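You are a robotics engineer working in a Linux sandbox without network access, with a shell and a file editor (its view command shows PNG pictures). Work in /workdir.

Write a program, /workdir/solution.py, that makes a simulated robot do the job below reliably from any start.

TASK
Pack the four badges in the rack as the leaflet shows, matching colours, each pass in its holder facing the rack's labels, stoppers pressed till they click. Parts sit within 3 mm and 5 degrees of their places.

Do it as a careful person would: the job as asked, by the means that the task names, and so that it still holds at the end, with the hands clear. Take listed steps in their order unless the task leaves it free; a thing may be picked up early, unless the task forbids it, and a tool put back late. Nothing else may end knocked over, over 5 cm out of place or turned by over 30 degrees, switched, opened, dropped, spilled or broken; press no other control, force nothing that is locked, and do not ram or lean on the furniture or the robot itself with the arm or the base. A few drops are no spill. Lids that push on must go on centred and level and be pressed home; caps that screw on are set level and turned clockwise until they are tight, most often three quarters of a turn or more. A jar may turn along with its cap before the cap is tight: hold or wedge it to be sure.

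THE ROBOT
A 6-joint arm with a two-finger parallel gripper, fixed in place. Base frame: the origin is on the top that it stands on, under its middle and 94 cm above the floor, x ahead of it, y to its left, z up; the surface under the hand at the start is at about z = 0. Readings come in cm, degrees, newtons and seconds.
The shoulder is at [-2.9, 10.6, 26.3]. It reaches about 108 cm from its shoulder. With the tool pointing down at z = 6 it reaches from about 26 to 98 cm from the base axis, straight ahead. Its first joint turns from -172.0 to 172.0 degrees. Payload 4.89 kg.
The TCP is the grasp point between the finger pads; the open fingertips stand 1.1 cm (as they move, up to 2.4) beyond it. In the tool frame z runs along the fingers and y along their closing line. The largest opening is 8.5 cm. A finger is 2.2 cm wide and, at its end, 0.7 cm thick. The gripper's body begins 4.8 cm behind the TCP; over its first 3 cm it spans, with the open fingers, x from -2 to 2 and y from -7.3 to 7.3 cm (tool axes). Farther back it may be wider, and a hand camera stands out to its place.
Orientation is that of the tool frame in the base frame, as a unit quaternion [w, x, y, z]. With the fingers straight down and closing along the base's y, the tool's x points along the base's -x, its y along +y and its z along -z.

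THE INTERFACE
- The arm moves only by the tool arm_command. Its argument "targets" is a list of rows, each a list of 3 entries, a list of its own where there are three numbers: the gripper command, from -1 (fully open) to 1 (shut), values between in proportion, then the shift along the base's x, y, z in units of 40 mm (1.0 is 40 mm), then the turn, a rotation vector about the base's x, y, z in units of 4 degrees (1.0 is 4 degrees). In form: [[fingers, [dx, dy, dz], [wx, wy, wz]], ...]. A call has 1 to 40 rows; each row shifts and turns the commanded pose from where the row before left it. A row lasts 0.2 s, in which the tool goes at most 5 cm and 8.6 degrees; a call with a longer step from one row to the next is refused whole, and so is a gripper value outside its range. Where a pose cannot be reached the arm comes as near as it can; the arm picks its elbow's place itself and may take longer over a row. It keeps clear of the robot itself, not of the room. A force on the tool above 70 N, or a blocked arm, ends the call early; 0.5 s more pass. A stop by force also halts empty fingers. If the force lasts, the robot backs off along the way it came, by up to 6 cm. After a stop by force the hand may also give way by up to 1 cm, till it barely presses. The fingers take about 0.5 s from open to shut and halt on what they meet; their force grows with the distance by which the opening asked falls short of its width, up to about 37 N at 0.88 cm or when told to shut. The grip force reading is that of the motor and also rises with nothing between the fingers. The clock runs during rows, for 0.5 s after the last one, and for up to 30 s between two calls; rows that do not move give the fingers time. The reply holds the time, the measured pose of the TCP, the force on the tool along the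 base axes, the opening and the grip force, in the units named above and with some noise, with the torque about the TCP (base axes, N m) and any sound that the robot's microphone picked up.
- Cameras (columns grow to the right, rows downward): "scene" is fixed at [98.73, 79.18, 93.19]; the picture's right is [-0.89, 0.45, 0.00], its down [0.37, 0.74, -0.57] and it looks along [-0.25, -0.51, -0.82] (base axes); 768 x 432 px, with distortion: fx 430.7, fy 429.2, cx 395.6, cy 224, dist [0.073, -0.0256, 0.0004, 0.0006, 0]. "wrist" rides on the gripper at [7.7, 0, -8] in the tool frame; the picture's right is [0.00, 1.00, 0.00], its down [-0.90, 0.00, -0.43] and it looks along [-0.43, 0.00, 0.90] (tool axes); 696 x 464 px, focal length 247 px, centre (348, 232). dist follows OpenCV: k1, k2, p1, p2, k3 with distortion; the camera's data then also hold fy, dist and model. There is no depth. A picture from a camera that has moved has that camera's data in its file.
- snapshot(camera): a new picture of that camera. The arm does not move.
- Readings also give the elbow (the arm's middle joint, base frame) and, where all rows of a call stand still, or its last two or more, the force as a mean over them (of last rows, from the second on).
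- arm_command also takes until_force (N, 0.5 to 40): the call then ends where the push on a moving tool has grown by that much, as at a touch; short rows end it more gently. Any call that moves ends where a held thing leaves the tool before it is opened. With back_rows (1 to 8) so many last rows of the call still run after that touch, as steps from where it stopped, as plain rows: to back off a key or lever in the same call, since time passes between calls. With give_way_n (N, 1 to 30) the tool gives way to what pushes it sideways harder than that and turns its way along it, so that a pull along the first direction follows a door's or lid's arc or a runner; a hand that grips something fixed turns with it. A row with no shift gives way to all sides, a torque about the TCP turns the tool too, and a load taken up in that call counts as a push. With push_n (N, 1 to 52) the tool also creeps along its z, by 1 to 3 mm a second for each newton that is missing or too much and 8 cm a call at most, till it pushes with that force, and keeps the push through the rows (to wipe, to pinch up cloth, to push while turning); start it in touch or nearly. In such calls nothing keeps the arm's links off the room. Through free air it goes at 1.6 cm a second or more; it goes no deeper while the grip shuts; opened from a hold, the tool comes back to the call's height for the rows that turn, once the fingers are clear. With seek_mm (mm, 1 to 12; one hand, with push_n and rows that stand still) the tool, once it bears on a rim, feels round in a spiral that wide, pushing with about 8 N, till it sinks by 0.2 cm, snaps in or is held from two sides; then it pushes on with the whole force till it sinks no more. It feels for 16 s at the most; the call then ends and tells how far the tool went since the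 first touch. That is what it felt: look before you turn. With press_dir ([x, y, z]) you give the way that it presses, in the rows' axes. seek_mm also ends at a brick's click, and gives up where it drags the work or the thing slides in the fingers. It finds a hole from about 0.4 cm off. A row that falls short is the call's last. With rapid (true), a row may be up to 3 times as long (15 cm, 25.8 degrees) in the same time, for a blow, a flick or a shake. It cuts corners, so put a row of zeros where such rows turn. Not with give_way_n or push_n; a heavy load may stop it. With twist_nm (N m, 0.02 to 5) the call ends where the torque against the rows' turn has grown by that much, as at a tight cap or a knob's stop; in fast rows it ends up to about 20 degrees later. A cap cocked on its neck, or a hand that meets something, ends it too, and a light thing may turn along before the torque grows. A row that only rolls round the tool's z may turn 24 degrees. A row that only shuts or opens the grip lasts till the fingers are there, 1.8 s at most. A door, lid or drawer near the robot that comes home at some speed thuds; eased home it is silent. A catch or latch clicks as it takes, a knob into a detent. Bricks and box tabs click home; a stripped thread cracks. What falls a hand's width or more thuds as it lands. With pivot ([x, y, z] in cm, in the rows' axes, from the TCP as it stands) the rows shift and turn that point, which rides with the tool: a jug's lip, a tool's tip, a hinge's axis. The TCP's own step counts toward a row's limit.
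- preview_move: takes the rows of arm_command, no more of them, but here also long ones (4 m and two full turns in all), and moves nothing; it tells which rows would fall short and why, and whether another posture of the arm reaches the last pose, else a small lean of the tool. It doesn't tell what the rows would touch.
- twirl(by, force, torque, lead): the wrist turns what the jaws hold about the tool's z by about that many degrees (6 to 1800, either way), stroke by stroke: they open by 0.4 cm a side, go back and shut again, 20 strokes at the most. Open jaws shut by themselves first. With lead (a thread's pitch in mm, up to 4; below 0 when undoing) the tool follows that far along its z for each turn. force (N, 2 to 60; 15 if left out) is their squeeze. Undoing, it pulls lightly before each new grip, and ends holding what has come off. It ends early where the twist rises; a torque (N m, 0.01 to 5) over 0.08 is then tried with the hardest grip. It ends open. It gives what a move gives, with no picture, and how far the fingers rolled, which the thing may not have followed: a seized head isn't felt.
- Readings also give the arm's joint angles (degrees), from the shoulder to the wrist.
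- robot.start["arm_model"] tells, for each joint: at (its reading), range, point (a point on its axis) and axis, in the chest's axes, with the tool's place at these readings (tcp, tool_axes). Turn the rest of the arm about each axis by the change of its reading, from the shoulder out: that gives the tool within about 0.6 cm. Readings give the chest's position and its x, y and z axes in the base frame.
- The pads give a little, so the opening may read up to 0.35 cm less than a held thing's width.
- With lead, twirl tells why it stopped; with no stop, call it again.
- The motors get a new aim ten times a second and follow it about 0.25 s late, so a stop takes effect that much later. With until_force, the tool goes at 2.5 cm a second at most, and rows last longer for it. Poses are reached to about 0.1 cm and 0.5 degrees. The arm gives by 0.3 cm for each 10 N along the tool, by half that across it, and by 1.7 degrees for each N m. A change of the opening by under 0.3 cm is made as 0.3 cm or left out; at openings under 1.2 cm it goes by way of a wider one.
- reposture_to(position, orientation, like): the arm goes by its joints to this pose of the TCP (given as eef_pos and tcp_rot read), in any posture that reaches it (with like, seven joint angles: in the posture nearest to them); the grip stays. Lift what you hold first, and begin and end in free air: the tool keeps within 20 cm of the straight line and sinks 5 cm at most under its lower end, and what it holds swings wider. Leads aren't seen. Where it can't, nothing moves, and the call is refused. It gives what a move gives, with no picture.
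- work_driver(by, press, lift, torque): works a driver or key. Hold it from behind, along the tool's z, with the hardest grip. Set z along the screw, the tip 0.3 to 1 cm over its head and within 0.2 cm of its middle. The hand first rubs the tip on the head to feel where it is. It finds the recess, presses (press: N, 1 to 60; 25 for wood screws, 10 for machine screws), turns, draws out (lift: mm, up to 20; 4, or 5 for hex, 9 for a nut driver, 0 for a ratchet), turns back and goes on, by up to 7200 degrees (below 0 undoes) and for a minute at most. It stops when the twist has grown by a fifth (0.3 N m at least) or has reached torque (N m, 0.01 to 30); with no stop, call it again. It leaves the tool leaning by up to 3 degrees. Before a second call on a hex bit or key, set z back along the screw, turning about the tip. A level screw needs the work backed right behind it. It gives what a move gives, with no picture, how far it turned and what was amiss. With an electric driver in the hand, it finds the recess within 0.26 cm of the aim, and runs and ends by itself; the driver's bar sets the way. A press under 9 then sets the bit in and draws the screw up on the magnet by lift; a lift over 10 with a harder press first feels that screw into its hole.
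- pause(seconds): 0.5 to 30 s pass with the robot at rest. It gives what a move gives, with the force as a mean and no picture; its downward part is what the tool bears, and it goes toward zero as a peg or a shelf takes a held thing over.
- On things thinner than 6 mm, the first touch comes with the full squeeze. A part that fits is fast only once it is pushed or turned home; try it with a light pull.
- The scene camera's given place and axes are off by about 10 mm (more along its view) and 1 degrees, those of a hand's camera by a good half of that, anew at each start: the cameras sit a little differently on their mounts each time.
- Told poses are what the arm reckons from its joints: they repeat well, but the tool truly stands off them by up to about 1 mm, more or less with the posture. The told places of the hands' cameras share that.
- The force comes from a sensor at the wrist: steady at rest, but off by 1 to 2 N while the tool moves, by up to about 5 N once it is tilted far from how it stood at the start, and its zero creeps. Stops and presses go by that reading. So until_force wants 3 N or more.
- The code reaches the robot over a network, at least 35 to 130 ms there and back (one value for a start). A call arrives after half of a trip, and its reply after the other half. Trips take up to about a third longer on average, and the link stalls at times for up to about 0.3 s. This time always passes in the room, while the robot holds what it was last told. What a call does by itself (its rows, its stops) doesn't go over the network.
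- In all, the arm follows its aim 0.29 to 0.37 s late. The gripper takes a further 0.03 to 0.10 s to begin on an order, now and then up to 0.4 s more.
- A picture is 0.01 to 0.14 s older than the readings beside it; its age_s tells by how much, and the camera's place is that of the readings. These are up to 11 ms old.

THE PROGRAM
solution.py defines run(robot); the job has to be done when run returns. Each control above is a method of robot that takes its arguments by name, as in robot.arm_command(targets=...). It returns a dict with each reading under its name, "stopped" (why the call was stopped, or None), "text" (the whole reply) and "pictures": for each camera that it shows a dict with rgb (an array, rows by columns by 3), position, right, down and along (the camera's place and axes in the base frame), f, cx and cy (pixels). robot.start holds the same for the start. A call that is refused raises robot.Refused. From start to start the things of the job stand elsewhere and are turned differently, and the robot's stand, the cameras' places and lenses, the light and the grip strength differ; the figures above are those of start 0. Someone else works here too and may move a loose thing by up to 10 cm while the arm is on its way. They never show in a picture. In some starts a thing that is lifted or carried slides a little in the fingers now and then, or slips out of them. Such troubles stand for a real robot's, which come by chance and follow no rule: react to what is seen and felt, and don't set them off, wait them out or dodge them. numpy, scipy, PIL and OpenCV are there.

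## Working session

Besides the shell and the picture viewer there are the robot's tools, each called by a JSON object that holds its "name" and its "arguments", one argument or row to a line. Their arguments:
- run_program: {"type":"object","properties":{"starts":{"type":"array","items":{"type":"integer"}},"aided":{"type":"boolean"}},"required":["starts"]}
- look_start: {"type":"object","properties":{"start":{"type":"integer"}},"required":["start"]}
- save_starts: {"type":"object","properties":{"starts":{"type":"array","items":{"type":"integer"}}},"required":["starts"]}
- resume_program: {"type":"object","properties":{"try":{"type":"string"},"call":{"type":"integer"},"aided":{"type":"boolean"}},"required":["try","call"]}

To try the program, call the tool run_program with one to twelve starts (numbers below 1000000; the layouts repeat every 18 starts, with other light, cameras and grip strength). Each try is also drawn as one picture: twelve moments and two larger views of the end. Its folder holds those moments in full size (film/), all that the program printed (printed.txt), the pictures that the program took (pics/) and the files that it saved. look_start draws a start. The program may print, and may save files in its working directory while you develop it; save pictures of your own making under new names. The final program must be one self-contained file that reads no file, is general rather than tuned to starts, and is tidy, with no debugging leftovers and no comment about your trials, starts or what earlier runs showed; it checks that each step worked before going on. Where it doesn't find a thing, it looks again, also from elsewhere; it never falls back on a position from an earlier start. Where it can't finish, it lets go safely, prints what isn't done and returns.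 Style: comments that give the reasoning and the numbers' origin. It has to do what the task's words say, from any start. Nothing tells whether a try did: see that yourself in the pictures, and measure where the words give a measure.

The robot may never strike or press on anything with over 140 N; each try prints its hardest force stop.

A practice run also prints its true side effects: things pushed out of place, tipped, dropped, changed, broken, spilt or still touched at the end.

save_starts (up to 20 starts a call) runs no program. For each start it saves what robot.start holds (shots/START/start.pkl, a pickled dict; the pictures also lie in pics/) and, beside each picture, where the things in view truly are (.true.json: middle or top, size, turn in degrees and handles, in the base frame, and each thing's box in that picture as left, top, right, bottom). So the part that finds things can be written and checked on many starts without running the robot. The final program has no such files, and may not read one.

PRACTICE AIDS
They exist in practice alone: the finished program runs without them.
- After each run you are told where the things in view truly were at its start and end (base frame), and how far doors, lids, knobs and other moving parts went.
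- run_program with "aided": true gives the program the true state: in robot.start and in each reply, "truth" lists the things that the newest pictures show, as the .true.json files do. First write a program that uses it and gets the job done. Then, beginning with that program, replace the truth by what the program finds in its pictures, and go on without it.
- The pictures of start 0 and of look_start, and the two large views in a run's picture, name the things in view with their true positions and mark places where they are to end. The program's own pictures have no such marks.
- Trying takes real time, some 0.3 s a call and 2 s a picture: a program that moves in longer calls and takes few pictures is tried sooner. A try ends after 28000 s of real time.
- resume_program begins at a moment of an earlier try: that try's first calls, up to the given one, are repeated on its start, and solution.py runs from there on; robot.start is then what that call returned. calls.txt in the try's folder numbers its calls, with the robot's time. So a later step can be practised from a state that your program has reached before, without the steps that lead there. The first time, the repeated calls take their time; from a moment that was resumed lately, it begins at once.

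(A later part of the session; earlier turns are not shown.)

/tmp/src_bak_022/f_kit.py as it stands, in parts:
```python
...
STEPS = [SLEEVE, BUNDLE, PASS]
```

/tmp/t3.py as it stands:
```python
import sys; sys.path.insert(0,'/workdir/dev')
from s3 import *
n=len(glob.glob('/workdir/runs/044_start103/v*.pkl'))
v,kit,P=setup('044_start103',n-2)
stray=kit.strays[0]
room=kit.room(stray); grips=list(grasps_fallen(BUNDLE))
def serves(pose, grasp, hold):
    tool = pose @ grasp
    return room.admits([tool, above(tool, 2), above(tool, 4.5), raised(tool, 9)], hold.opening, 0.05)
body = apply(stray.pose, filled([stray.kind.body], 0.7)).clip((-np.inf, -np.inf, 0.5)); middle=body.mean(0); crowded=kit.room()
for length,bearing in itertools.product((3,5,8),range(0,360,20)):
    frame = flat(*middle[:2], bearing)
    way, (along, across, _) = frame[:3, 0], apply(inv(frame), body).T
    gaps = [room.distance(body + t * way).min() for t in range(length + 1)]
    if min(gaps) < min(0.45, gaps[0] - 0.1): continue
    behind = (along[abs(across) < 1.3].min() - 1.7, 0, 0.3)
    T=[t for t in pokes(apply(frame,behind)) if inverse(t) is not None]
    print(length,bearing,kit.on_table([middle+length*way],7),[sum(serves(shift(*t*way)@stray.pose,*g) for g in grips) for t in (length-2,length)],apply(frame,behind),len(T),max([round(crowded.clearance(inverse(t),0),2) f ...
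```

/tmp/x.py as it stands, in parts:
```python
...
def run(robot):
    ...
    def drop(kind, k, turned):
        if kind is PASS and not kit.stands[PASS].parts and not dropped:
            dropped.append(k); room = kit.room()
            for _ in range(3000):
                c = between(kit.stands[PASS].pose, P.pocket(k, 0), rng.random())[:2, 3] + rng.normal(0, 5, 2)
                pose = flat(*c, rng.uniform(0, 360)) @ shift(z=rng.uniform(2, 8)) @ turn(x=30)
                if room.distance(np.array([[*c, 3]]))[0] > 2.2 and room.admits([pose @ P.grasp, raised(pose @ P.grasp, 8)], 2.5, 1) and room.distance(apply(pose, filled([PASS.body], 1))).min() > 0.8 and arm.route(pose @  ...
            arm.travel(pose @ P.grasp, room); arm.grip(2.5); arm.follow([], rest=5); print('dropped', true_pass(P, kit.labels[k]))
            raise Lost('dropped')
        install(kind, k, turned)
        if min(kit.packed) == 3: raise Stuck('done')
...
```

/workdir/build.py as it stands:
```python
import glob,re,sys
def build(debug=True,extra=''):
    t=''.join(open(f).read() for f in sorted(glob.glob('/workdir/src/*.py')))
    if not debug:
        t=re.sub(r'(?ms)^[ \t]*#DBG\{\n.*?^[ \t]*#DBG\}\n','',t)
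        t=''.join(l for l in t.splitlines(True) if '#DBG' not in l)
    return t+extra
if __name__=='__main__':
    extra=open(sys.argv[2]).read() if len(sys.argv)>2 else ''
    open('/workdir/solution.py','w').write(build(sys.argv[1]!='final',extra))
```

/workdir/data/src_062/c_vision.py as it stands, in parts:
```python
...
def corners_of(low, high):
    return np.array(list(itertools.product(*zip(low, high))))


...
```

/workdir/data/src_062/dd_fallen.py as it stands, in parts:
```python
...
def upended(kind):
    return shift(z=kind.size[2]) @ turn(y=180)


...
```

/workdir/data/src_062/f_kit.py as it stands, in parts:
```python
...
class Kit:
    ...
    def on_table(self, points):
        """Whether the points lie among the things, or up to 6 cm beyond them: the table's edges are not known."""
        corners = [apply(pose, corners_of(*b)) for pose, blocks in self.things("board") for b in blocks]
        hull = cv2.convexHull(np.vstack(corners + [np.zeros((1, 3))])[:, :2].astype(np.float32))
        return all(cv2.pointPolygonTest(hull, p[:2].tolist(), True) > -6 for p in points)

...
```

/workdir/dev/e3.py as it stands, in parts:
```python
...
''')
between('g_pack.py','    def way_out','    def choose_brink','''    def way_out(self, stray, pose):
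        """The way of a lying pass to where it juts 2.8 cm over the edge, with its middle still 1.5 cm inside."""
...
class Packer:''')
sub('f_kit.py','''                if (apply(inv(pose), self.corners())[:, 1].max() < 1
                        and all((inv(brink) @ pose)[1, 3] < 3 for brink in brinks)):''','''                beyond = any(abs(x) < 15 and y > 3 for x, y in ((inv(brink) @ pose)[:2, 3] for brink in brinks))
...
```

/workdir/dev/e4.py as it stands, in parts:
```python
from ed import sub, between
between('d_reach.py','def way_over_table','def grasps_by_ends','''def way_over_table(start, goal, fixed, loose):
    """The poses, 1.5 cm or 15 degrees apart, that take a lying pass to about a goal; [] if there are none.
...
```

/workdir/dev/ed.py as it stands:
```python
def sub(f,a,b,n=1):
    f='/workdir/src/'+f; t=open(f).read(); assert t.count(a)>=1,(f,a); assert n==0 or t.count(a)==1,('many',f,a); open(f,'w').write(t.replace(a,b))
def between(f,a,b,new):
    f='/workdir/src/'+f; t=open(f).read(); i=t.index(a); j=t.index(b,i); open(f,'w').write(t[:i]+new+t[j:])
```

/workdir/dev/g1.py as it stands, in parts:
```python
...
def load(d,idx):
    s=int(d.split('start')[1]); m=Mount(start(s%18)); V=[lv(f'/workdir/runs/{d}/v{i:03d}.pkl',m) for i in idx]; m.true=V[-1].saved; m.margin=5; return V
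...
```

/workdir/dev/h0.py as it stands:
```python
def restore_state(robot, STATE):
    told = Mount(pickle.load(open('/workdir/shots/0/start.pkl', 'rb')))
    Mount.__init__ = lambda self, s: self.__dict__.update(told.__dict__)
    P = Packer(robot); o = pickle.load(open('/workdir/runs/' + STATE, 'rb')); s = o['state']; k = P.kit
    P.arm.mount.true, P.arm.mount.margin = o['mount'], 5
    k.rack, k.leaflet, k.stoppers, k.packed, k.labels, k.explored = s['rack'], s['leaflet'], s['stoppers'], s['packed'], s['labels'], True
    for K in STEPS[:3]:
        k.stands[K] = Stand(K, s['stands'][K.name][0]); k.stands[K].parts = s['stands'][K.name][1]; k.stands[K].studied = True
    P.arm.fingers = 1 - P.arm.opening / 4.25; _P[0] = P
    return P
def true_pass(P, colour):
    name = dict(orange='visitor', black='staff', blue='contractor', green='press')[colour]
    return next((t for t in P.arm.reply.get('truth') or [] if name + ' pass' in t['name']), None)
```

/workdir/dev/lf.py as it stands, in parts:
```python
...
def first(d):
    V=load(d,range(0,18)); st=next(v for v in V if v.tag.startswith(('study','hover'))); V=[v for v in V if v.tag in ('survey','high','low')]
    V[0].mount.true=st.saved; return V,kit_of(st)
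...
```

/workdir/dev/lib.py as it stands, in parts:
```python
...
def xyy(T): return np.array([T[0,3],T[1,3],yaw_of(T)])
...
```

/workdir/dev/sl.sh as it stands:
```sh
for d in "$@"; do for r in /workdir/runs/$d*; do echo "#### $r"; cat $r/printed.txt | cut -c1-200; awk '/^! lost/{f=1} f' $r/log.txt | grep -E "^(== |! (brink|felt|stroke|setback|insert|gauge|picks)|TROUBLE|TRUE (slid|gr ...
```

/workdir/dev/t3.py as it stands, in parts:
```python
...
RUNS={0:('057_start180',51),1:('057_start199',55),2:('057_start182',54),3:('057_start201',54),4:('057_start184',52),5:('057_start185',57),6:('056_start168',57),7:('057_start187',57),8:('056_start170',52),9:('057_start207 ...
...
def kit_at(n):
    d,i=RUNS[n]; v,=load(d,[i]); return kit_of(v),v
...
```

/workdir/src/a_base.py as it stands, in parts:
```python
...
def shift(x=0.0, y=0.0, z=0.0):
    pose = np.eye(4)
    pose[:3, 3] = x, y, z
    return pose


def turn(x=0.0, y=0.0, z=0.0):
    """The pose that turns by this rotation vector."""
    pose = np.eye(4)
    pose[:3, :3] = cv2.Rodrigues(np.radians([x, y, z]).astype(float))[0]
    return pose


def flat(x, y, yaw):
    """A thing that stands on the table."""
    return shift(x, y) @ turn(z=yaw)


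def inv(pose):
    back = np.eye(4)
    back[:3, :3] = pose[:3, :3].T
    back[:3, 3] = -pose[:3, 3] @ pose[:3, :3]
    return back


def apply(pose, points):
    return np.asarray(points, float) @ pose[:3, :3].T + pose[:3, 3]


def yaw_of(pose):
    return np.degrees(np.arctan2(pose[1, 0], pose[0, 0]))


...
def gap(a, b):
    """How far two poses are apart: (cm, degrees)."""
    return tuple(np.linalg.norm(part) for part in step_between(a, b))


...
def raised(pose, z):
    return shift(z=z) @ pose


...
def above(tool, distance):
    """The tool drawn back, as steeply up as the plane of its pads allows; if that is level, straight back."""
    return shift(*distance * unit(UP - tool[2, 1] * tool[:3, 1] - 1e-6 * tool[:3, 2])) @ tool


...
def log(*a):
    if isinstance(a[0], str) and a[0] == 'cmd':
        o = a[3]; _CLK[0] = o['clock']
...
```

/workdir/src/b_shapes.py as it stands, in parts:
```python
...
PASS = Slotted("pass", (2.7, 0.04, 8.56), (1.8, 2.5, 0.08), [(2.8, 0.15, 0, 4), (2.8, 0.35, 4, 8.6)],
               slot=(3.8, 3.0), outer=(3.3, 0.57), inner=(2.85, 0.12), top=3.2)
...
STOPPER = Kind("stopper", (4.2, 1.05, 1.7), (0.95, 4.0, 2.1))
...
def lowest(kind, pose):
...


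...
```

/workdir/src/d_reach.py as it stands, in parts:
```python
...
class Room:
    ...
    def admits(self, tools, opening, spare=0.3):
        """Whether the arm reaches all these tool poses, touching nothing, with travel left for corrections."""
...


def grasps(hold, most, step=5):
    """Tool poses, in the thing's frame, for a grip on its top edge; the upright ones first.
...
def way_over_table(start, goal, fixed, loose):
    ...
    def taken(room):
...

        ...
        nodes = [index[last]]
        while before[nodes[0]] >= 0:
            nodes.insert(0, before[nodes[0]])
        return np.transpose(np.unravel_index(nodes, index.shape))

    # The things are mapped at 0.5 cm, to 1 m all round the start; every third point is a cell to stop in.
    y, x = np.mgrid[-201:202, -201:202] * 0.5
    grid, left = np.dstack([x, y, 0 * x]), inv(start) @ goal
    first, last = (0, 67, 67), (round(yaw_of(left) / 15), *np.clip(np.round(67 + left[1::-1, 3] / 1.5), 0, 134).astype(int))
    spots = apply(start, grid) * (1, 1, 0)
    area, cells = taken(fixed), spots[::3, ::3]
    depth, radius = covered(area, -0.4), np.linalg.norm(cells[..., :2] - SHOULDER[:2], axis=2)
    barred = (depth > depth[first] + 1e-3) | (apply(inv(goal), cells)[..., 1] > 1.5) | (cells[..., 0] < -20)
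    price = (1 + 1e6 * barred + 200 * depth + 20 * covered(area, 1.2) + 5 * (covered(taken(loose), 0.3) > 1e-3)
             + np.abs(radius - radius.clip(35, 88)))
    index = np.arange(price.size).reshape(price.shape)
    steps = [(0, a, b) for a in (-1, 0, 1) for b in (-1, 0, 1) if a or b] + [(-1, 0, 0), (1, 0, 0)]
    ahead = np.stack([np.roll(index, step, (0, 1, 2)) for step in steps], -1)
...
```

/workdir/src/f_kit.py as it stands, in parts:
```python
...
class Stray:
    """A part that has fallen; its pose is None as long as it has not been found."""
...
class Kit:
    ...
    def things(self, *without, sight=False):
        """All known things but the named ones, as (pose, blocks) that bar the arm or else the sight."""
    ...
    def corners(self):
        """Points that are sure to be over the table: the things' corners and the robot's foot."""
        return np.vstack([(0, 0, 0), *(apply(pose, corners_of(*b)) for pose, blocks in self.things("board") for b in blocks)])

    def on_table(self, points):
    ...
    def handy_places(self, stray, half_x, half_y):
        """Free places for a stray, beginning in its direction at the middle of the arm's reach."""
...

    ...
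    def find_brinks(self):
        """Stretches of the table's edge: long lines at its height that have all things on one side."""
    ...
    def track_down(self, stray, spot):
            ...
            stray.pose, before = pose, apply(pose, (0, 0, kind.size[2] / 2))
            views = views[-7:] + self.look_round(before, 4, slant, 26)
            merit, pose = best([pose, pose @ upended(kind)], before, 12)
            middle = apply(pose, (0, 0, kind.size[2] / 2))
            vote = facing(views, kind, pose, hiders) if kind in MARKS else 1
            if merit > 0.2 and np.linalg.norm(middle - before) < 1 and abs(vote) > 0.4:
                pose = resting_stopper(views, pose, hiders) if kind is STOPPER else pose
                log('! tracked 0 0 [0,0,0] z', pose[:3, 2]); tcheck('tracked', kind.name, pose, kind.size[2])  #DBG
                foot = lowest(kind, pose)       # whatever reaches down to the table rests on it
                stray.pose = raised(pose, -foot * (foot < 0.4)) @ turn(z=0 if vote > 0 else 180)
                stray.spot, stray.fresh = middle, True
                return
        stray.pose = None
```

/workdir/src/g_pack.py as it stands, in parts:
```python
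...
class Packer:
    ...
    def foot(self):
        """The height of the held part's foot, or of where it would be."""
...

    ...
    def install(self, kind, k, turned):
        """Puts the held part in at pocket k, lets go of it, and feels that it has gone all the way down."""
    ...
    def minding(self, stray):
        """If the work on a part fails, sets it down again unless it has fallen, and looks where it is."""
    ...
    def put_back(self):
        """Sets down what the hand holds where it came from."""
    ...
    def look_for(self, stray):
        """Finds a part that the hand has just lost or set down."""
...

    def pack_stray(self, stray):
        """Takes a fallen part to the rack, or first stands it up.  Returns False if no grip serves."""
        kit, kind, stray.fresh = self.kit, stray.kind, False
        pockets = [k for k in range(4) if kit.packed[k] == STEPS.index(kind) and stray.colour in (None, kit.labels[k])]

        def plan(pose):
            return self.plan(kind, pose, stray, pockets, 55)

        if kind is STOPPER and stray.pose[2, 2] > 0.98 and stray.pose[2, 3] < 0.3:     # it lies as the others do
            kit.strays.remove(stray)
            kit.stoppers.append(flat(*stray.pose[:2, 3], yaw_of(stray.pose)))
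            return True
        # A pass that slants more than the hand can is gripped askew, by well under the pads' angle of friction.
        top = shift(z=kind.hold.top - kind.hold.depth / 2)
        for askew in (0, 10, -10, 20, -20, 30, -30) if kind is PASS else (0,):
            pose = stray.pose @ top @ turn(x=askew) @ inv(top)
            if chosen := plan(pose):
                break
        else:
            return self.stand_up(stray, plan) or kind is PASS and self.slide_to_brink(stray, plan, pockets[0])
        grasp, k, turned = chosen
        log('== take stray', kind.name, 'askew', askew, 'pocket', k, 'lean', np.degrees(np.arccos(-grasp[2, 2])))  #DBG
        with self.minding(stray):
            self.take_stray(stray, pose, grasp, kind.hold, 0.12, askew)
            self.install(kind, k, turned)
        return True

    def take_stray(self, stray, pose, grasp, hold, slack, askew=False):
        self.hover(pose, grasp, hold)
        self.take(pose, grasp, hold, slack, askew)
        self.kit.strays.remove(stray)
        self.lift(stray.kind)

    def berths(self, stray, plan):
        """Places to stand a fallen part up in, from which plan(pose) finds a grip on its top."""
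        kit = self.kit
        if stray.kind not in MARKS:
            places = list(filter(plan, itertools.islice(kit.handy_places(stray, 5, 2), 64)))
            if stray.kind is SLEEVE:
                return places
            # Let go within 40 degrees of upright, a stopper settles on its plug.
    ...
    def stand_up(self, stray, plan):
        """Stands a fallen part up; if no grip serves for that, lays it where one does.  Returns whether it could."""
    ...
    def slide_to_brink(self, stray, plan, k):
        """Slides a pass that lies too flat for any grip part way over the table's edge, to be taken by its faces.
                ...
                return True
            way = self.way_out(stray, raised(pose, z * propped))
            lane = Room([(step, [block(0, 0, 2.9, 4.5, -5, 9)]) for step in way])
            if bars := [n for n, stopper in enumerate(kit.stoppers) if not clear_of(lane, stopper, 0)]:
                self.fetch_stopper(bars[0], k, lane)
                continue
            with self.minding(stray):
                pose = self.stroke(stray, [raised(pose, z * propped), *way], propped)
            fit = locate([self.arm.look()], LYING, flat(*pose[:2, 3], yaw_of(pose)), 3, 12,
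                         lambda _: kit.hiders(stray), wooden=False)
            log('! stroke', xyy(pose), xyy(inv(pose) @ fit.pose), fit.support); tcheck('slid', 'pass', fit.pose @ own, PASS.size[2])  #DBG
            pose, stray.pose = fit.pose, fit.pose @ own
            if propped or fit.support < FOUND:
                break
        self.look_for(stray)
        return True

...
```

```bash
cd /workdir; grep -n "^def tint" -A42 src/c_vision.py; cat dev/t3.py | head -30; grep -v "   foot" runs/066*/log.txt | awk '/^== take stray/{f=1} f' | cut -c1-170 | head -40; bash dev/sl.sh 066
```

```text
435:def tint(views, pose, points, normal, hiders):
436-    """The colour of a flat patch against the table's, as (weight, log ratios) for each view of it."""
437-    return [(weight, np.log(np.median(view.colours(points[seen]), 0) / view.white))
438-            for view, weight, points, seen in squarely(views, pose, points, normal, hiders)]
439-
440-
441-def pattern(views, pose, lines, hiders):
442-    """How much the log colour varies along some lines on a face, as (weight, spread) for each full view of it."""
443-    return [(weight, np.log([view.colours(line) for line in points]).std(1).mean())
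444-            for view, weight, points, seen in squarely(views, pose, lines, (0, 1, 0), hiders) if seen.all()]
from lib import *
RUNS={0:('057_start180',51),1:('057_start199',55),2:('057_start182',54),3:('057_start201',54),4:('057_start184',52),5:('057_start185',57),6:('056_start168',57),7:('057_start187',57),8:('056_start170',52),9:('057_start207',84),10:('056_start172',52),11:('056_start173',52),12:('056_start174',93),13:('057_start175',54),14:('056_start176',50),15:('057_start177',51),16:('057_start196',55),17:('056_start179',54)}
from g1 import load
def kit_at(n):
    d,i=RUNS[n]; v,=load(d,[i]); return kit_of(v),v
if __name__=='__main__':
  B=Shape([((-15,0,0),(15,0,0))]); ims=[]; out={}
  for n in range(18):
    k,v=kit_at(n); V=[x for x in load(RUNS[n][0],range(0,22)) if x.tag=='survey']; t0=time.time()
    F=search(V,B,SHOULDER,80,range(0,180,2),120,0.5,hiders=k.hiders())
    corners=np.vstack([apply(p,corners_of(*b)) for p,bl in k.things('board') for b in bl]+[np.zeros((1,3))])
    f=edge_field(V,(-60,-110),0.75,(293,240),0,False,k.hiders()); im=cv2.cvtColor(np.uint8(np.abs(f)*255),cv2.COLOR_GRAY2BGR); good=[]
    for s,p in F:
        p=p if inv(p)[1,3]<0 else p@turn(z=180); ok=apply(inv(p),corners)[:,1].max()<-1
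        q=((p[:2,3]-(-60,-110))/.75).astype(int); cv2.circle(im,tuple(q.tolist()),1,(0,255,0) if ok and s>0.5 else (0,255,255) if ok else (0,0,255),-1)
        if ok: good.append((s,p))
    cv2.circle(im,(80,146),3,(255,0,0),-1); im=im[::-1].copy(); cv2.putText(im,str(n),(5,20),0,.6,(0,255,255),2); ims.append(im); out[n]=good
    print(n,len(V),len(good),[round(float(s),2) for s,_ in good[::10]],round(time.time()-t0,1))
  sheet(ims,6); pickle.dump(out,open('brinks.pkl','wb'))
== take stray pass askew 0 pocket 2 lean 10.0
  cmd 2  1125.6 [8.98, 56.39, 5.21] F [1.1, 1.0, -0.2] [-0.16, 0.14, 0.02] w 2.49 0.1  
      lag [0.0, 0.01, 0.01] [-0.04, 0.11, 0.0]
  cmd 29  1132.2 [1.41, 62.36, 0.21] F [-2.4, -1.5, -0.2] [-0.09, 0.0, 0.45] w 2.49 0.0  
      lag [0.04, -0.05, 0.01] [0.07, 0.04, -0.18]
look 53 hover [1.37, 62.39, 0.15]
  cmd 2  1133.5 [1.75, 62.15, 0.21] F [-2.0, -1.8, -1.0] [-0.17, -0.09, 0.42] w 2.49 0.1  
      lag [-0.03, 0.02, 0.01] [0.07, 0.04, -0.18]
  cmd 16 {'until_force': 5} 1137.4 [5.33, 59.72, 0.17] F [-2.4, -1.6, -0.6] [-0.13, -0.06, 0.44] w 2.49 0.0  
      lag [0.01, 0.03, -0.03] [0.08, 0.03, -0.18]
  cmd 2  1138.9 [5.32, 59.71, 0.17] F [-2.0, -1.2, -0.7] [-0.13, -0.06, 0.35] w 0.09 37.2  
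      lag [-0.0, 0.01, -0.02] [0.12, 0.06, 0.42]
look 54 gripped pass [5.27, 59.74, 0.13]
TRUE gripped contractor pass off [-0.04, -0.04, -0.04] yaw 179.5 tilt 90 [0.2, 0.3]
  cmd 9  1141.5 [5.35, 59.7, 10.76] F [-2.3, -1.9, -0.5] [-0.09, -0.05, 0.43] w 0.09 37.3  
      lag [0.03, -0.0, 0.02] [-0.28, -0.15, -0.26]
  cmd 25  1147.2 [70.42, 42.9, 27.32] F [0.8, 0.5, 0.2] [-0.1, 0.12, -0.01] w 0.09 37.0  
      lag [0.02, -0.02, 0.05] [-0.13, 0.1, -0.13]
look 55 over pocket [70.41, 42.91, 27.34]
TRUE carried contractor pass off [0.0, 0.0, -0.07] yaw -179.9 tilt 180 [17.9, 26.5]
check [-0.02, 0.0, 0.01] 106 0.93
  cmd 8 {'until_force': 6} 1150.9 [70.73, 43.29, 24.14] F [0.8, 0.1, 0.4] [-0.01, 0.09, 0.01] w 0.09 37.3  
      lag [0.02, 0.02, 0.0] [-0.12, 0.1, -0.15]
  cmd 28 {'until_force': 4} 1157.2 [70.76, 43.29, 20.09] F [0.6, 0.4, 0.9] [-0.05, 0.09, 0.01] w 0.09 36.4  
      lag [0.05, 0.03, -0.04] [-0.13, 0.1, -0.14]
  cmd 2 {'until_force': 6} 1158.4 [70.59, 43.13, 19.94] F [0.8, 1.3, 0.2] [-0.15, 0.09, -0.02] w 0.09 37.4  
      lag [-0.01, -0.02, 0.01] [-0.13, 0.1, -0.14]
  cmd 4 {'until_force': 6} 1159.9 [70.2, 42.82, 19.94] F [0.9, 1.1, 0.0] [-0.16, 0.09, -0.01] w 0.09 37.0  
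      lag [-0.05, 0.02, 0.0] [0.09, -0.47, 0.37]
  cmd 18 {'until_force': 3.5} 1164.2 [70.22, 42.81, 17.95] F [0.5, 1.2, 1.1] [-0.14, 0.09, -0.02] w 0.09 37.1  
      lag [-0.03, 0.01, 0.02] [-0.13, 0.11, -0.14]
  cmd 3 {'until_force': 3.5} 1165.5 [70.39, 42.91, 17.65] F [0.2, 0.7, 0.4] [-0.08, 0.02, 0.0] w 0.09 37.2  
      lag [-0.0, -0.03, 0.01] [-0.12, 0.1, -0.14]
  cmd 10 {'until_force': 3.5} 1168.2 [70.4, 42.9, 15.66] F [1.0, 0.9, 0.1] [-0.14, 0.13, 0.02] w 0.09 37.1  
      lag [0.01, -0.04, 0.04] [-0.13, 0.1, -0.15]
  cmd 4 {'until_force': 3.5} 1169.9 [70.58, 42.74, 15.65] F [0.8, 0.8, 0.5] [-0.11, 0.12, -0.03] w 0.09 37.1  
      lag [0.03, -0.04, 0.03] [0.03, -0.32, 0.25]
  cmd 6 {'until_force': 3.5} 1171.8 [70.21, 43.13, 15.61] F [1.1, 0.3, 0.0] [-0.05, 0.11, -0.01] w 0.09 36.8  
      lag [-0.04, 0.04, -0.01] [0.03, -0.32, 0.26]
  cmd 5 {'until_force': 3.5} 1173.5 [70.58, 42.82, 15.58] F [0.0, 1.5, 0.2] [-0.2, 0.0, -0.01] w 0.09 36.7  
#### /workdir/runs/066_start182
dropped {'name': 'contractor pass', 'centre': [79.0, 54.4, 0.0], 'size': [5.4, 0.1, 8.6], 'yaw': 178.0, 'tilt': 90, 'foot_top_z': [0.0, 0.1]}
Setback: dropped
END Stuck('done')
! setback dropped
! picks 0
! brink [7.96, 57.54, 44.78]
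! felt brink True -0.04 [7.23, 58.31, 1.63]
== stroke 8 6 lean 0.0
! stroke [71.56, 57.65, 133.33] [-1.02, 0.53, 9.54] 1.0
TRUE slid  off [0.02, 0.2, -0.06] yaw -179.9 tilt 90 [0.0, 0.1]
== stroke 8 6 lean 0.0
! stroke [70.45, 59.49, 52.72] [-0.23, -0.54, 21.12] 0.39
TRUE slid  off [0.08, 0.2, 0.17] yaw -176.8 tilt 90 [0.0, 0.1]
! picks 0
! brink [7.96, 57.54, 44.78]
! felt brink True -0.07 [7.25, 58.3, 1.66]
== stroke 8 0 lean 0.0
! stroke [61.14, 70.55, 77.18] [0.08, -2.6, 21.65] 1.0
TRUE slid  off [0.06, 0.2, 0.08] yaw -179.8 tilt 90 [0.0, 0.1]
== stroke 8 6 lean 0.0
! stroke [53.97, 74.55, 68.65] [0.18, -1.65, 8.25] 1.0
TRUE slid  off [-0.02, 0.2, -0.04] yaw -179.9 tilt 90 [0.0, 0.1]
== stroke 8 6 lean 0.0
! stroke [44.28, 78.25, 76.76] [0.15, -1.71, 1.6] 1.0
TRUE slid  off [-0.01, 0.2, -0.03] yaw 179.6 tilt 90 [0.0, 0.1]
== stroke 8 6 lean 0.0
! stroke [32.79, 73.12, 78.55] [0.89, -1.77, 12.33] 1.0
TRUE slid  off [-0.04, 0.2, 0.0] yaw -179.9 tilt 90 [0.0, 0.1]
== stroke 8 6 lean 0.0
! stroke [25.88, 64.58, 60.83] [0.99, -0.57, 1.69] 1.0
TRUE slid  off [-0.03, 0.2, -0.07] yaw 179.5 tilt 90 [0.0, 0.1]
== stroke 8 6 lean 0.0
! stroke [17.42, 56.72, 62.93] [0.9, -0.67, -1.92] 1.0
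TRUE slid  off [-0.02, 0.2, 0.02] yaw 180.0 tilt 90 [0.0, 0.1]
== stroke 8 6 lean 0.0
! stroke [9.09, 56.38, 45.03] [0.57, -1.17, -0.74] 1.0
TRUE slid  off [-0.05, 0.2, -0.03] yaw 179.7 tilt 90 [0.0, 0.1]
== stroke 3 6 lean 0.0
! stroke [9.18, 56.49, 45.03] [-0.0, -0.04, 0.43] 0.98
TRUE slid  off [-0.04, 0.2, -0.04] yaw 179.5 tilt 90 [0.0, 0.1]
== take stray pass askew 0 pocket 2 lean 10.0
TRUE gripped  off [-0.04, -0.04, -0.04] yaw 179.5 tilt 90 [0.2, 0.3]
TRUE carried  off [0.0, 0.0, -0.07] yaw -179.9 tilt 180 [17.9, 26.5]
TRUE placed False  off [-0.01, 0.05, 0.02] yaw 180.0 tilt 180 [1.9, 10.5]
TROUBLE done
```

```bash
cd /workdir; grep -n "^def squarely" -A16 src/c_vision.py; grep -n "^def locate" -A22 src/c_vision.py; cat dev/t7.py | head -40; cat dev/ed.py
```

```text
424:def squarely(views, pose, points, normal, hiders):
425-    """The views of a flat patch on a thing, as (view, weight, points, which show); a close look weighs about 1."""
426-    points, normal = apply(pose, points), pose[:3, :3] @ normal
427-    for view in views:
428-        sight = view.camera[:3, 3] - points.reshape(-1, 3).mean(0)
429-        distance = np.linalg.norm(sight)
430-        seen = view.shows(points.reshape(-1, 3), hiders).reshape(points.shape[:-1])
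431-        if seen.mean() > 0.6 and sight @ normal > 0.28 * distance:
432-            yield view, sight @ normal / distance * (35 / distance) ** 3, points, seen
433-
434-
435-def tint(views, pose, points, normal, hiders):
436-    """The colour of a flat patch against the table's, as (weight, log ratios) for each view of it."""
437-    return [(weight, np.log(np.median(view.colours(points[seen]), 0) / view.white))
438-            for view, weight, points, seen in squarely(views, pose, points, normal, hiders)]
439-
440-
308:def locate(views, shape, pose, radius, spin, hiders, wooden=True):
309-    """The best fit of a shape within a radius and a turn of a pose; hiders(pose) tells what hides it.
310-
311-    Edges side by side trap a fit that starts 0.3 cm off, so it starts from several likely places,
312-    and again from all round the best of them.
313-    """
314-    def best(guesses, *fits):
315-        return max([*fits, *(Fit(views, shape, guess, hiders=hiders(guess)) for guess in guesses)],
316-                   key=lambda fit: fit.evidence(wooden) * (0.5 + fit.support))
317-
318-    cell = 0.15 if radius < 5 else 0.3
319-    yaws = yaw_of(pose) + np.arange(-spin, spin + 0.1, 6 * cell)
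320-    showing = [view.in_sight(apply(pose, shape.points), [(pose, shape.blocks), *hiders(pose)]) for view in views]
321-    likely = search(views, shape, pose[:2, 3], radius, yaws, 6, cell, wooden, showing=showing)
322-    fit = best([pose] + [guess for _, guess in likely])
323-    for hop in (0.5, 0.25):
324-        fit = best((fit.pose @ shift(x, y) for x, y in itertools.product((0, -hop, hop), repeat=2)), fit)
325-    return fit
326-
327-
328-def relocate(views, shape, pose, hiders):
329-    """The best fit of a wooden shape that is only roughly known, or that someone may have moved."""
330-    return locate(views, shape, locate(views, shape, pose, *FAR, hiders).pose, *NEAR, hiders)
from t3 import *
import lib; lib.log=lambda *a:None
rng=np.random.default_rng(int(sys.argv[1])); ims=[]
for n in range(int(sys.argv[1])%2,18,2):
    k,v=kit_at(n); V=[x for x in load(RUNS[n][0],range(0,22)) if x.tag=='survey']; k.survey=lambda:V; k.feel_brink=lambda:True
    P=Packer.__new__(Packer); P.kit=k; P.arm=k.arm; k.arm.joints=np.zeros(6); k.stands[PASS].parts={}; s=Stray(PASS,'blue'); k.strays=[s]
    own=shift(z=0.2)@turn(x=-90)@shift(z=-4.28); im=np.full((300,280,3),255,np.uint8)
    px=lambda p:np.int32((p[...,:2]*(1,-1)+(25,100))*1.5*np.array([1.35,1]))
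    px=lambda p:np.int32((p[...,:2]*(1,-1)+(20,85))*2*np.array([1,1])*0.9)
    for p,bl in k.things('board'):
        for b in bl: cv2.fillConvexPoly(im,cv2.convexHull(px(apply(p,corners_of(*b)))),(90,120,160))
    res=[]
    for trial in range(3):
        while True:
            c=between(k.stands[PASS].pose,k.rack@shift(rng.choice(POCKET_X)),rng.random())[:2,3]+rng.normal(0,5,2); pose=flat(*c,rng.uniform(0,360))
            if k.room(s).distance(apply(pose,filled([block(0,0,2.3,3.9,.5,.5)],1))).min()>0.45 or rng.random()<0.002: break
        t0=time.time(); ok=P.choose_brink(s,pose,lambda pl:P.plan(PASS,pl@own,s,[trial],55)); t1=time.time()
        way=P.way_out(s,pose) if ok else []; col=[(255,0,0),(0,160,0),(0,0,255)][trial]
        lane=Room([(w,[block(0,0,2.9,4.5,-5,9)]) for w in way]); bars=sum(not clear_of(lane,st,0) for st in k.stoppers); fx=k.room(s,*((STOPPER,i) for i in range(4))); bad=sum(not any(fx.admits([b@p],o) for p,o in pushes() if o or gap(a,b)[1]<5) for a,b in zip([pose]+way,way))
        res.append(f'{len(way)}{"b"*bars}{"!"*bad} {t1-t0:.0f}s/{time.time()-t1:.0f}s')
        for w in [pose]+way[3::4]: cv2.polylines(im,[px(apply(w,corners_of(*block(0,0,2.7,4.28,0,0))[[0,2,6,4]]))],True,col,2 if w is pose else 1)
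    for b in k.brinks: cv2.circle(im,tuple(px(b[:3,3]).tolist()),1,(0,0,0),-1)
    cv2.circle(im,tuple(px(np.zeros(3)).tolist()),4,(0,0,0),-1); cv2.putText(im,str(n),(5,20),0,.6,(0,0,0),2); ims.append(im[:,:250]); print(n,len(k.brinks),res,flush=True)
sheet(ims,5,f'/workdir/v/w{int(sys.argv[1])%2}.png')
def sub(f,a,b,n=1):
    f='/workdir/src/'+f; t=open(f).read(); assert t.count(a)>=1,(f,a); assert n==0 or t.count(a)==1,('many',f,a); open(f,'w').write(t.replace(a,b))
def between(f,a,b,new):
    f='/workdir/src/'+f; t=open(f).read(); i=t.index(a); j=t.index(b,i); open(f,'w').write(t[:i]+new+t[j:])
```

```bash
cd /workdir/dev; python - <<'E'
from ed import *
between('g_pack.py','    def pack_stray(self, stray):','    def take_stray(','''    def pack_stray(self, stray):
        """Takes a fallen part to the rack, or first gets it where it can be taken.  Returns whether it got on."""
        kit, kind, stray.fresh = self.kit, stray.kind, False
        pockets = [k for k in range(4) if kit.packed[k] == STEPS.index(kind) and stray.colour in (None, kit.labels[k])]
        face_down = kind is PASS and stray.pose[2, 1] < -0.7

        def plan(pose):
            return (not face_down or self.reversals(stray, pose)) and self.plan(kind, pose, stray, pockets, 55)

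        if kind is STOPPER and stray.pose[2, 2] > 0.98 and stray.pose[2, 3] < 0.3:     # it lies as the others do
            kit.strays.remove(stray)
            kit.stoppers.append(flat(*stray.pose[:2, 3], yaw_of(stray.pose)))
            return True
        # A pass that slants more than the hand can is gripped askew, by well under the pads' angle of friction.
        top = shift(z=kind.hold.top - kind.hold.depth / 2)
        for askew in (0, 10, -10, 20, -20, 30, -30) if kind is PASS else (0,):
            pose = stray.pose @ top @ turn(x=askew) @ inv(top)
            if chosen := plan(pose):
                break
        else:
            return (not face_down and self.stand_up(stray, plan)
                    or kind is PASS and self.slide_to_brink(stray, plan, pockets[0]))
        if face_down:
            return self.turn_over(stray, pose, askew)
        grasp, k, turned = chosen
        log('== take stray', kind.name, 'askew', askew, 'pocket', k, 'lean', np.degrees(np.arccos(-grasp[2, 2])))  #DBG
        with self.minding(stray):
            self.take_stray(stray, pose, grasp, kind.hold, 0.12, askew)
            self.install(kind, k, turned)
        return True

    def reversals(self, stray, pose):
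        """The grasps that serve both to take a pass and to lay it down again with its other face up."""
        def serves(tool):
            return room.admits([above(tool, z) for z in (0, 2, 5)] + [raised(tool, 10.6)], PASS.hold.opening)

        room = self.kit.room(stray)
        return [grasp for grasp in grasps(PASS.hold, 40, 10)
                if serves(pose @ grasp) and serves(pose @ turn(z=180) @ grasp)]

    def turn_over(self, stray, pose, askew):
        """Turns a pass face up where it lies, since its plain back doesn't tell its top from its foot."""
        log('== turn over', askew)  #DBG
        with self.minding(stray):
            self.take_stray(stray, pose, self.reversals(stray, pose)[0], PASS.hold, 0.12, askew)
            self.origin = pose @ turn(z=180), PASS.hold
            self.put_back()
        stray.pose = None
        self.look_for(stray)
        return True

''')
sub('g_pack.py','flat(*pose[:2, 3], yaw_of(pose)), 3, 12,','flat(*pose[:2, 3], yaw_of(pose)), 4, 30,')
sub('f_kit.py','''                foot = lowest(kind, pose)       # whatever reaches down to the table rests on it
                stray.pose = raised(pose, -foot * (foot < 0.4)) @ turn(z=0 if vote > 0 else 180)
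''','''                foot = lowest(kind, pose)       # whatever reaches down to the table rests on it
                stray.pose = raised(pose, -foot * (foot < 0.4)) @ turn(z=0 if vote > 0 else 180)
                # Only a pass's front tells its ends apart.  If that doesn't show, it has landed as it fell, foot first.
                if kind is PASS and stray.pose[2, 1] < -0.3 and stray.pose[2, 2] < 0:
                    stray.pose = stray.pose @ upended(kind)
''')
sub('f_kit.py','''        return np.vstack([(0, 0, 0), *(apply(pose, corners_of(*b)) for pose, blocks in self.things("board") for b in blocks)])
''','''        corners = [apply(pose, corners_of(*b)) for pose, blocks in self.things("board") for b in blocks]
        return np.vstack([(0, 0, 0), *corners])
''')
sub('d_reach.py','''    first, last = (0, 67, 67), (round(yaw_of(left) / 15), *np.clip(np.round(67 + left[1::-1, 3] / 1.5), 0, 134).astype(int))
''','''    first = 0, 67, 67
    last = round(yaw_of(left) / 15), *np.clip(np.round(67 + left[1::-1, 3] / 1.5), 0, 134).astype(int)
''')
E
cat > t8.py <<'E'
from t3 import *
import lib; lib.log=lambda *a:None
rng=np.random.default_rng(int(sys.argv[1]))
for n in range(int(sys.argv[1])%2,18,2):
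    k,v=kit_at(n); V=[x for x in load(RUNS[n][0],range(0,22)) if x.tag=='survey']; k.survey=lambda:V; k.feel_brink=lambda:True
    P=Packer.__new__(Packer); P.kit=k; P.arm=k.arm; k.arm.joints=np.zeros(6); k.stands[PASS].parts={}; s=Stray(PASS,'blue'); k.strays=[s]
    own=shift(z=0.2)@turn(x=-90)@shift(z=-4.28); B=k.find_brinks(); a=b=c=0; t0=time.time()
    for k.brink in B[::2]:
        pl=[k.brink@shift(x,-1.5)@own for x in (0,-2,2)]
        if all(P.plan(PASS,p,s,[1],55) for p in pl):
            a+=1
            if all(P.reversals(s,p) for p in pl):
                b+=1; c+=all(P.plan(PASS,p@turn(z=180),s,[1],55) for p in pl)
    print(n,len(B[::2]),a,b,c,round(time.time()-t0),flush=True)
E
(python t8.py 0 > /tmp/o0 2>&1 &  python t8.py 1 > /tmp/o1 2>&1; wait); cat /tmp/o0 /tmp/o1
```

```text
0 41 13 5 5 6
2 44 7 1 1 4
4 57 11 4 4 10
6 51 19 11 11 13
8 56 20 12 12 14
10 62 20 12 12 14
12 55 16 15 15 18
14 36 5 0 0 2
16 56 16 10 10 11
1 64 20 11 11 12
3 39 16 13 13 18
5 24 13 9 9 7
7 49 6 0 0 3
9 24 10 3 3 3
11 37 3 1 1 2
13 43 13 8 8 10
15 49 18 12 12 14
17 47 22 13 13 14
```

```bash
cd /workdir/dev; python - <<'E'
from ed import *
sub('g_pack.py','''            return (not face_down or self.reversals(stray, pose)) and self.plan(kind, pose, stray, pockets, 55)
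''','''            return self.plan(kind, pose, stray, pockets, 55)
''')
sub('g_pack.py','''        if face_down:
            return self.turn_over(stray, pose, askew)
        grasp, k, turned = chosen
''','''        grasp, k, turned = chosen
        if face_down:
            return self.turn_over(stray, pose, grasp, askew)
''')
between('g_pack.py','    def reversals(self','    def take_stray(','''    def turn_over(self, stray, pose, grasp, askew):
        """Lays a pass down face up, since its plain back doesn't tell its top from its foot.

        It is set on one end at a slant, and tips over as the fingers leave it.  Returns whether there was room.
        """
        room, hold = self.kit.room(stray), PASS.hold
        for place in self.kit.handy_places(stray, 3, 5):
            bed = place @ shift(y=hold.top / 2) @ turn(x=50)
            if room.admits([bed @ grasp, above(bed @ grasp, 5), raised(bed @ grasp, 8)], hold.opening, 1):
                break
        else:
            return False
        log('== turn over', askew, xyy(place))  #DBG
        with self.minding(stray):
            self.take_stray(stray, pose, grasp, hold, 0.12, askew)
            self.origin = bed, hold
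            self.put_back()
        stray.pose = None
        self.look_for(stray)
        return True

''')
E
cat > t8.py <<'E'
from t3 import *
import lib; lib.log=lambda *a:None
rng=np.random.default_rng(int(sys.argv[1]))
for n in range(int(sys.argv[1])%2,18,2):
    k,v=kit_at(n); V=[x for x in load(RUNS[n][0],range(0,22)) if x.tag=='survey']; k.survey=lambda:V; k.feel_brink=lambda:True
    P=Packer.__new__(Packer); P.kit=k; P.arm=k.arm; k.arm.joints=np.zeros(6); k.stands[PASS].parts={}; s=Stray(PASS,'blue'); k.strays=[s]
    own=shift(z=0.2)@turn(y=180)@turn(x=-90)@shift(z=-4.28); B=k.find_brinks(); res=[]; t0=time.time()
    for k.brink in B[::4]:
        s.pose=k.brink@shift(0,-1.5)@own; ch=P.plan(PASS,s.pose,s,[1],55)
        if ch:
            grasp=ch[0]; room=k.room(s); r=None
            for place in k.handy_places(s,3,5):
                bed=place@shift(y=4.28)@turn(x=50)
                if room.admits([bed @ grasp, above(bed @ grasp, 5), raised(bed @ grasp, 8)], 2.5, 1): r=int(gap(place,s.pose)[0]); break
            res.append(r)
    print(n,res,round(time.time()-t0),flush=True)
E
(python t8.py 0 > /tmp/o0 2>&1 &  python t8.py 1 > /tmp/o1 2>&1; wait); cat /tmp/o0 /tmp/o1
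```

```text
0 [15, 14, 18, 22, 24, 58, 56, 54] 1
2 [18, 15, 26] 1
4 [41, 32, 12, 16, 25, 7, 41, 67, 69] 1
6 [14, 18, 18, 20, 55, 53, 50, 43, 33] 1
8 [18, 19, 23, 25, 32, 14, 69, 39, 46, 61, 57] 1
10 [20, 19, 23, 14, 13, 38, 15, 17] 1
12 [35, 37, 31, 14, 14, 14, 9, 14, 14] 1
14 [15, 13] 0
16 [65, 18, 19, 29, 49, 36, 39] 1
1 [66, 17, 19, 14, 20, 22, 23, 26, 50, 19, 34, 36] 1
3 [25, 37, 39, 41, 20, 18, 17, 45, 49, 54] 1
5 [15, 20, 21, 24, 32, 34] 0
7 [21, 16, 24, 33] 1
9 [28, 17, 30, 30] 0
11 [26, 67] 0
13 [18, 16, 14, 14, 23, 62, 25, 27, 54] 1
15 [14, 19, 16, 15, 19, 21, 24, 40, 29, 35] 1
17 [22, 14, 56, 14, 21, 31, 36, 16, 39] 1
```

```bash
cd /workdir; sed -i 's/@ shift(z=rng.uniform(2, 8)) @ turn(x=30)/@ shift(z=rng.uniform(2, 8)) @ turn(x=rng.choice([30, -30]))/' dev/x12.py; cat dev/h0.py dev/x12.py > /tmp/x.py; python build.py dbg /tmp/x.py
```

```text
(no output)
```

{"name": "resume_program", "arguments": {
  "try": "057_start182",
  "call": 216,
  "aided": true
}}

```text
start 182: the program ran to its end; ended at 2141 s after 599 calls; force stops 0; side effects: none; picture: runs/067_start182/film.png
truly, at the start (base frame, cm): clear badge sleeve middle [103.5, 6.9, 6.8], turned 115.0 degrees; orange lanyard bundle middle [52.4, 59.2, 6.2], turned 155.0 degrees; visitor pass middle [59.7, 40.2, 5.3], turned 136.0 degrees; clear badge sleeve middle [99.0, 16.5, 6.8], turned 115.0 degrees; black lanyard bundle middle [56.0, 66.7, 6.2], turned 155.0 degrees; staff pass middle [55.5, 35.9, 5.3], turned 136.0 degrees; clear badge sleeve middle [96.7, 3.7, 6.8], turned 115.0 degrees; blue lanyard bundle middle [43.7, 63.3, 6.2], turned 155.0 degrees; contractor pass middle [65.1, 34.9, 5.3], turned 136.0 degrees; clear badge sleeve middle [92.2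, 13.3, 6.8], turned 115.0 degrees; green lanyard bundle middle [47.3, 70.9, 6.2], turned 155.0 degrees; press pass middle [61.1, 30.8, 5.3], turned 136.0 degrees; sleeve stopper middle [73.4, 12.1, 0.9], turned -94.0 degrees; sleeve stopper middle [79.2, 2.3, 0.9], turned 41.0 degrees; sleeve stopper middle [68.9, 25.9, 0.9], turned -173.0 degrees; sleeve stopper middle [60.9, 17.9, 0.9], turned -20.0 degrees
truly, at the end (base frame, cm): clear badge sleeve middle [63.2, 50.0, 7.0], turned 135.0 degrees; orange lanyard bundle middle [85.3, 28.0, 6.7], turned 135.0 degrees; visitor pass middle [85.2, 28.1, 6.2], turned 134.0 degrees; clear badge sleeve middle [70.6, 42.7, 7.0], turned 135.0 degrees; black lanyard bundle middle [78.1, 35.3, 6.7], turned 135.0 degrees; staff pass middle [78.0, 35.3, 6.2], turned 135.0 degrees; clear badge sleeve middle [78.0, 35.3, 7.0], turned 135.0 degrees; blue lanyard bundle middle [70.6, 42.6, 6.7], turned 135.0 degrees; contractor pass middle [50.0, 33.3, 0.0], turned -51.0 degrees; clear badge sleeve middle [85.3, 28.0, 7.0], turned 135.0 degrees; green lanyard bundle middle [63.3, 50.0, 6.7], turned 135.0 degrees; press pass middle [63.3, 50.0, 6.2], turned 135.0 degrees; sleeve stopper middle [73.4, 12.1, 0.9], turned -94.0 degrees; sleeve stopper middle [79.2, 2.3, 0.9], turned 41.0 degrees; sleeve stopper middle [68.9, 25.9, 0.9], turned -173.0 degrees; sleeve stopper middle [60.9, 17.9, 0.9], turned -20.0 degrees
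dropped {'name': 'contractor pass', 'centre': [51.6, 33.6, 1.7], 'size': [5.4, 0.1, 8.6], 'yaw': -44.0, 'tilt': 68, 'foot_top_z': [0.0, 3.3]}
Setback: dropped
Setback: the grip read 0.0 cm
END Stuck('too many tries at one part')
```

```bash
cd /workdir; bash dev/sl.sh 067
```

```text
#### /workdir/runs/067_start182
dropped {'name': 'contractor pass', 'centre': [51.6, 33.6, 1.7], 'size': [5.4, 0.1, 8.6], 'yaw': -44.0, 'tilt': 68, 'foot_top_z': [0.0, 3.3]}
Setback: dropped
Setback: the grip read 0.0 cm
END Stuck('too many tries at one part')
! setback dropped
== take pass (3.8, -3.0) ('blue', 180) pocket 2 lean 0.0
! setback the grip read 0.0 cm
! picks 0
! brink [9.95, 59.55, 44.81]
! felt brink True -0.08 [9.19, 60.24, 1.6]
== stroke 3 0 lean 0.0
! stroke [45.2, 33.8, -45.9] [0.27, 4.86, -10.43] 0.05
TRUE slid  off [-4.33, 1.5, 0.38] yaw 12.3 tilt 68 [0.0, 3.3]
! picks 0
! brink [9.95, 59.55, 44.81]
! felt brink True -0.07 [9.26, 60.32, 1.62]
== stroke 7 0 lean 0.0
! stroke [41.13, 38.0, -45.28] [2.71, 2.97, 1.2] 0.0
TRUE slid  off [-7.74, 1.5, 1.29] yaw 0.1 tilt 68 [0.0, 3.3]
! picks 0
! brink [9.95, 59.55, 44.81]
! felt brink True -0.05 [9.25, 60.33, 1.66]
== stroke 8 0 lean 0.0
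! stroke [40.07, 39.03, -44.77] [2.94, -2.62, 9.13] 0.0
TRUE slid  off [-9.99, 1.5, 5.44] yaw -8.4 tilt 68 [0.0, 3.3]
! picks 0
! brink [9.95, 59.55, 44.81]
! felt brink True -0.07 [9.2, 60.26, 1.57]
== stroke 8 0 lean 0.0
! stroke [41.71, 38.46, -45.54] [3.09, 2.08, 7.8] 0.01
TRUE slid  off [-7.45, 1.5, 0.56] yaw -6.3 tilt 68 [0.0, 3.3]
! picks 0
! brink [9.95, 59.55, 44.81]
! felt brink True -0.06 [9.2, 60.27, 1.61]
== stroke 8 0 lean 0.0
! stroke [41.68, 38.47, -45.28] [3.35, 1.86, 5.34] 0.0
TRUE slid  off [-7.22, 1.5, 1.09] yaw -4.1 tilt 68 [0.0, 3.3]
! picks 0
! brink [9.95, 59.55, 44.81]
! felt brink True -0.08 [9.25, 60.3, 1.61]
== stroke 6 0 lean 0.0
! stroke [41.68, 34.18, -45.8] [2.85, -2.71, 23.77] 0.01
TRUE slid  off [-7.9, 1.4, 6.81] yaw -23.0 tilt 68 [0.0, 3.3]
! picks 0
! brink [9.95, 59.55, 44.81]
! felt brink True -0.05 [9.2, 60.28, 1.62]
== stroke 3 0 lean 0.0
! stroke [45.2, 33.68, -45.65] [0.19, 4.73, -10.83] 0.03
TRUE slid  off [-4.3, 1.4, 0.61] yaw 11.5 tilt 68 [0.0, 3.3]
! picks 0
! brink [9.95, 59.55, 44.81]
! felt brink True -0.07 [9.2, 60.26, 1.65]
== stroke 8 0 lean 0.0
! stroke [38.4, 36.7, -43.43] [4.52, -0.81, -3.68] 0.01
TRUE slid  off [-6.69, 1.4, 8.08] yaw 3.1 tilt 68 [0.0, 3.3]
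! picks 0
! brink [9.95, 59.55, 44.81]
! felt brink True -0.08 [9.25, 60.29, 1.64]
== stroke 3 0 lean 0.0
! stroke [45.56, 34.1, -45.03] [-0.57, 3.38, -3.16] 0.02
TRUE slid  off [-5.11, 0.4, 0.32] yaw 3.2 tilt 83 [0.0, 1.2]
! picks 0
! brink [9.95, 59.55, 44.81]
! felt brink True -0.06 [9.2, 60.27, 1.57]
== stroke 8 0 lean 0.0
! stroke [39.71, 38.71, -45.28] [-0.28, 2.72, -3.28] 0.0
TRUE slid  off [-12.04, 0.4, 2.25] yaw 3.6 tilt 83 [0.0, 1.2]
! picks 0
! brink [9.95, 59.55, 44.81]
! felt brink True -0.07 [9.26, 60.32, 1.6]
== stroke 3 0 lean 0.0
! stroke [44.69, 33.53, -46.92] [4.48, 0.78, -2.46] 0.46
TRUE slid  off [0.42, 0.4, 3.37] yaw 1.4 tilt 83 [0.0, 1.1]
! picks 0
! brink [9.95, 59.55, 44.81]
! felt brink True -0.08 [9.21, 60.26, 1.66]
== stroke 3 0 lean 0.0
! stroke [44.08, 33.73, -48.77] [4.71, 0.96, -2.0] 0.46
TRUE slid  off [0.47, 0.3, 3.36] yaw 1.8 tilt 83 [0.0, 1.1]
! picks 0
! brink [9.95, 59.55, 44.81]
! felt brink True -0.08 [9.24, 60.28, 1.63]
== stroke 8 0 lean 0.0
! stroke [39.95, 40.23, -50.57] [0.08, -3.87, -7.34] 0.01
TRUE slid  off [-10.64, -0.2, 8.66] yaw 6.9 tilt 90 [0.0, 0.1]
TROUBLE too many tries at one part
```

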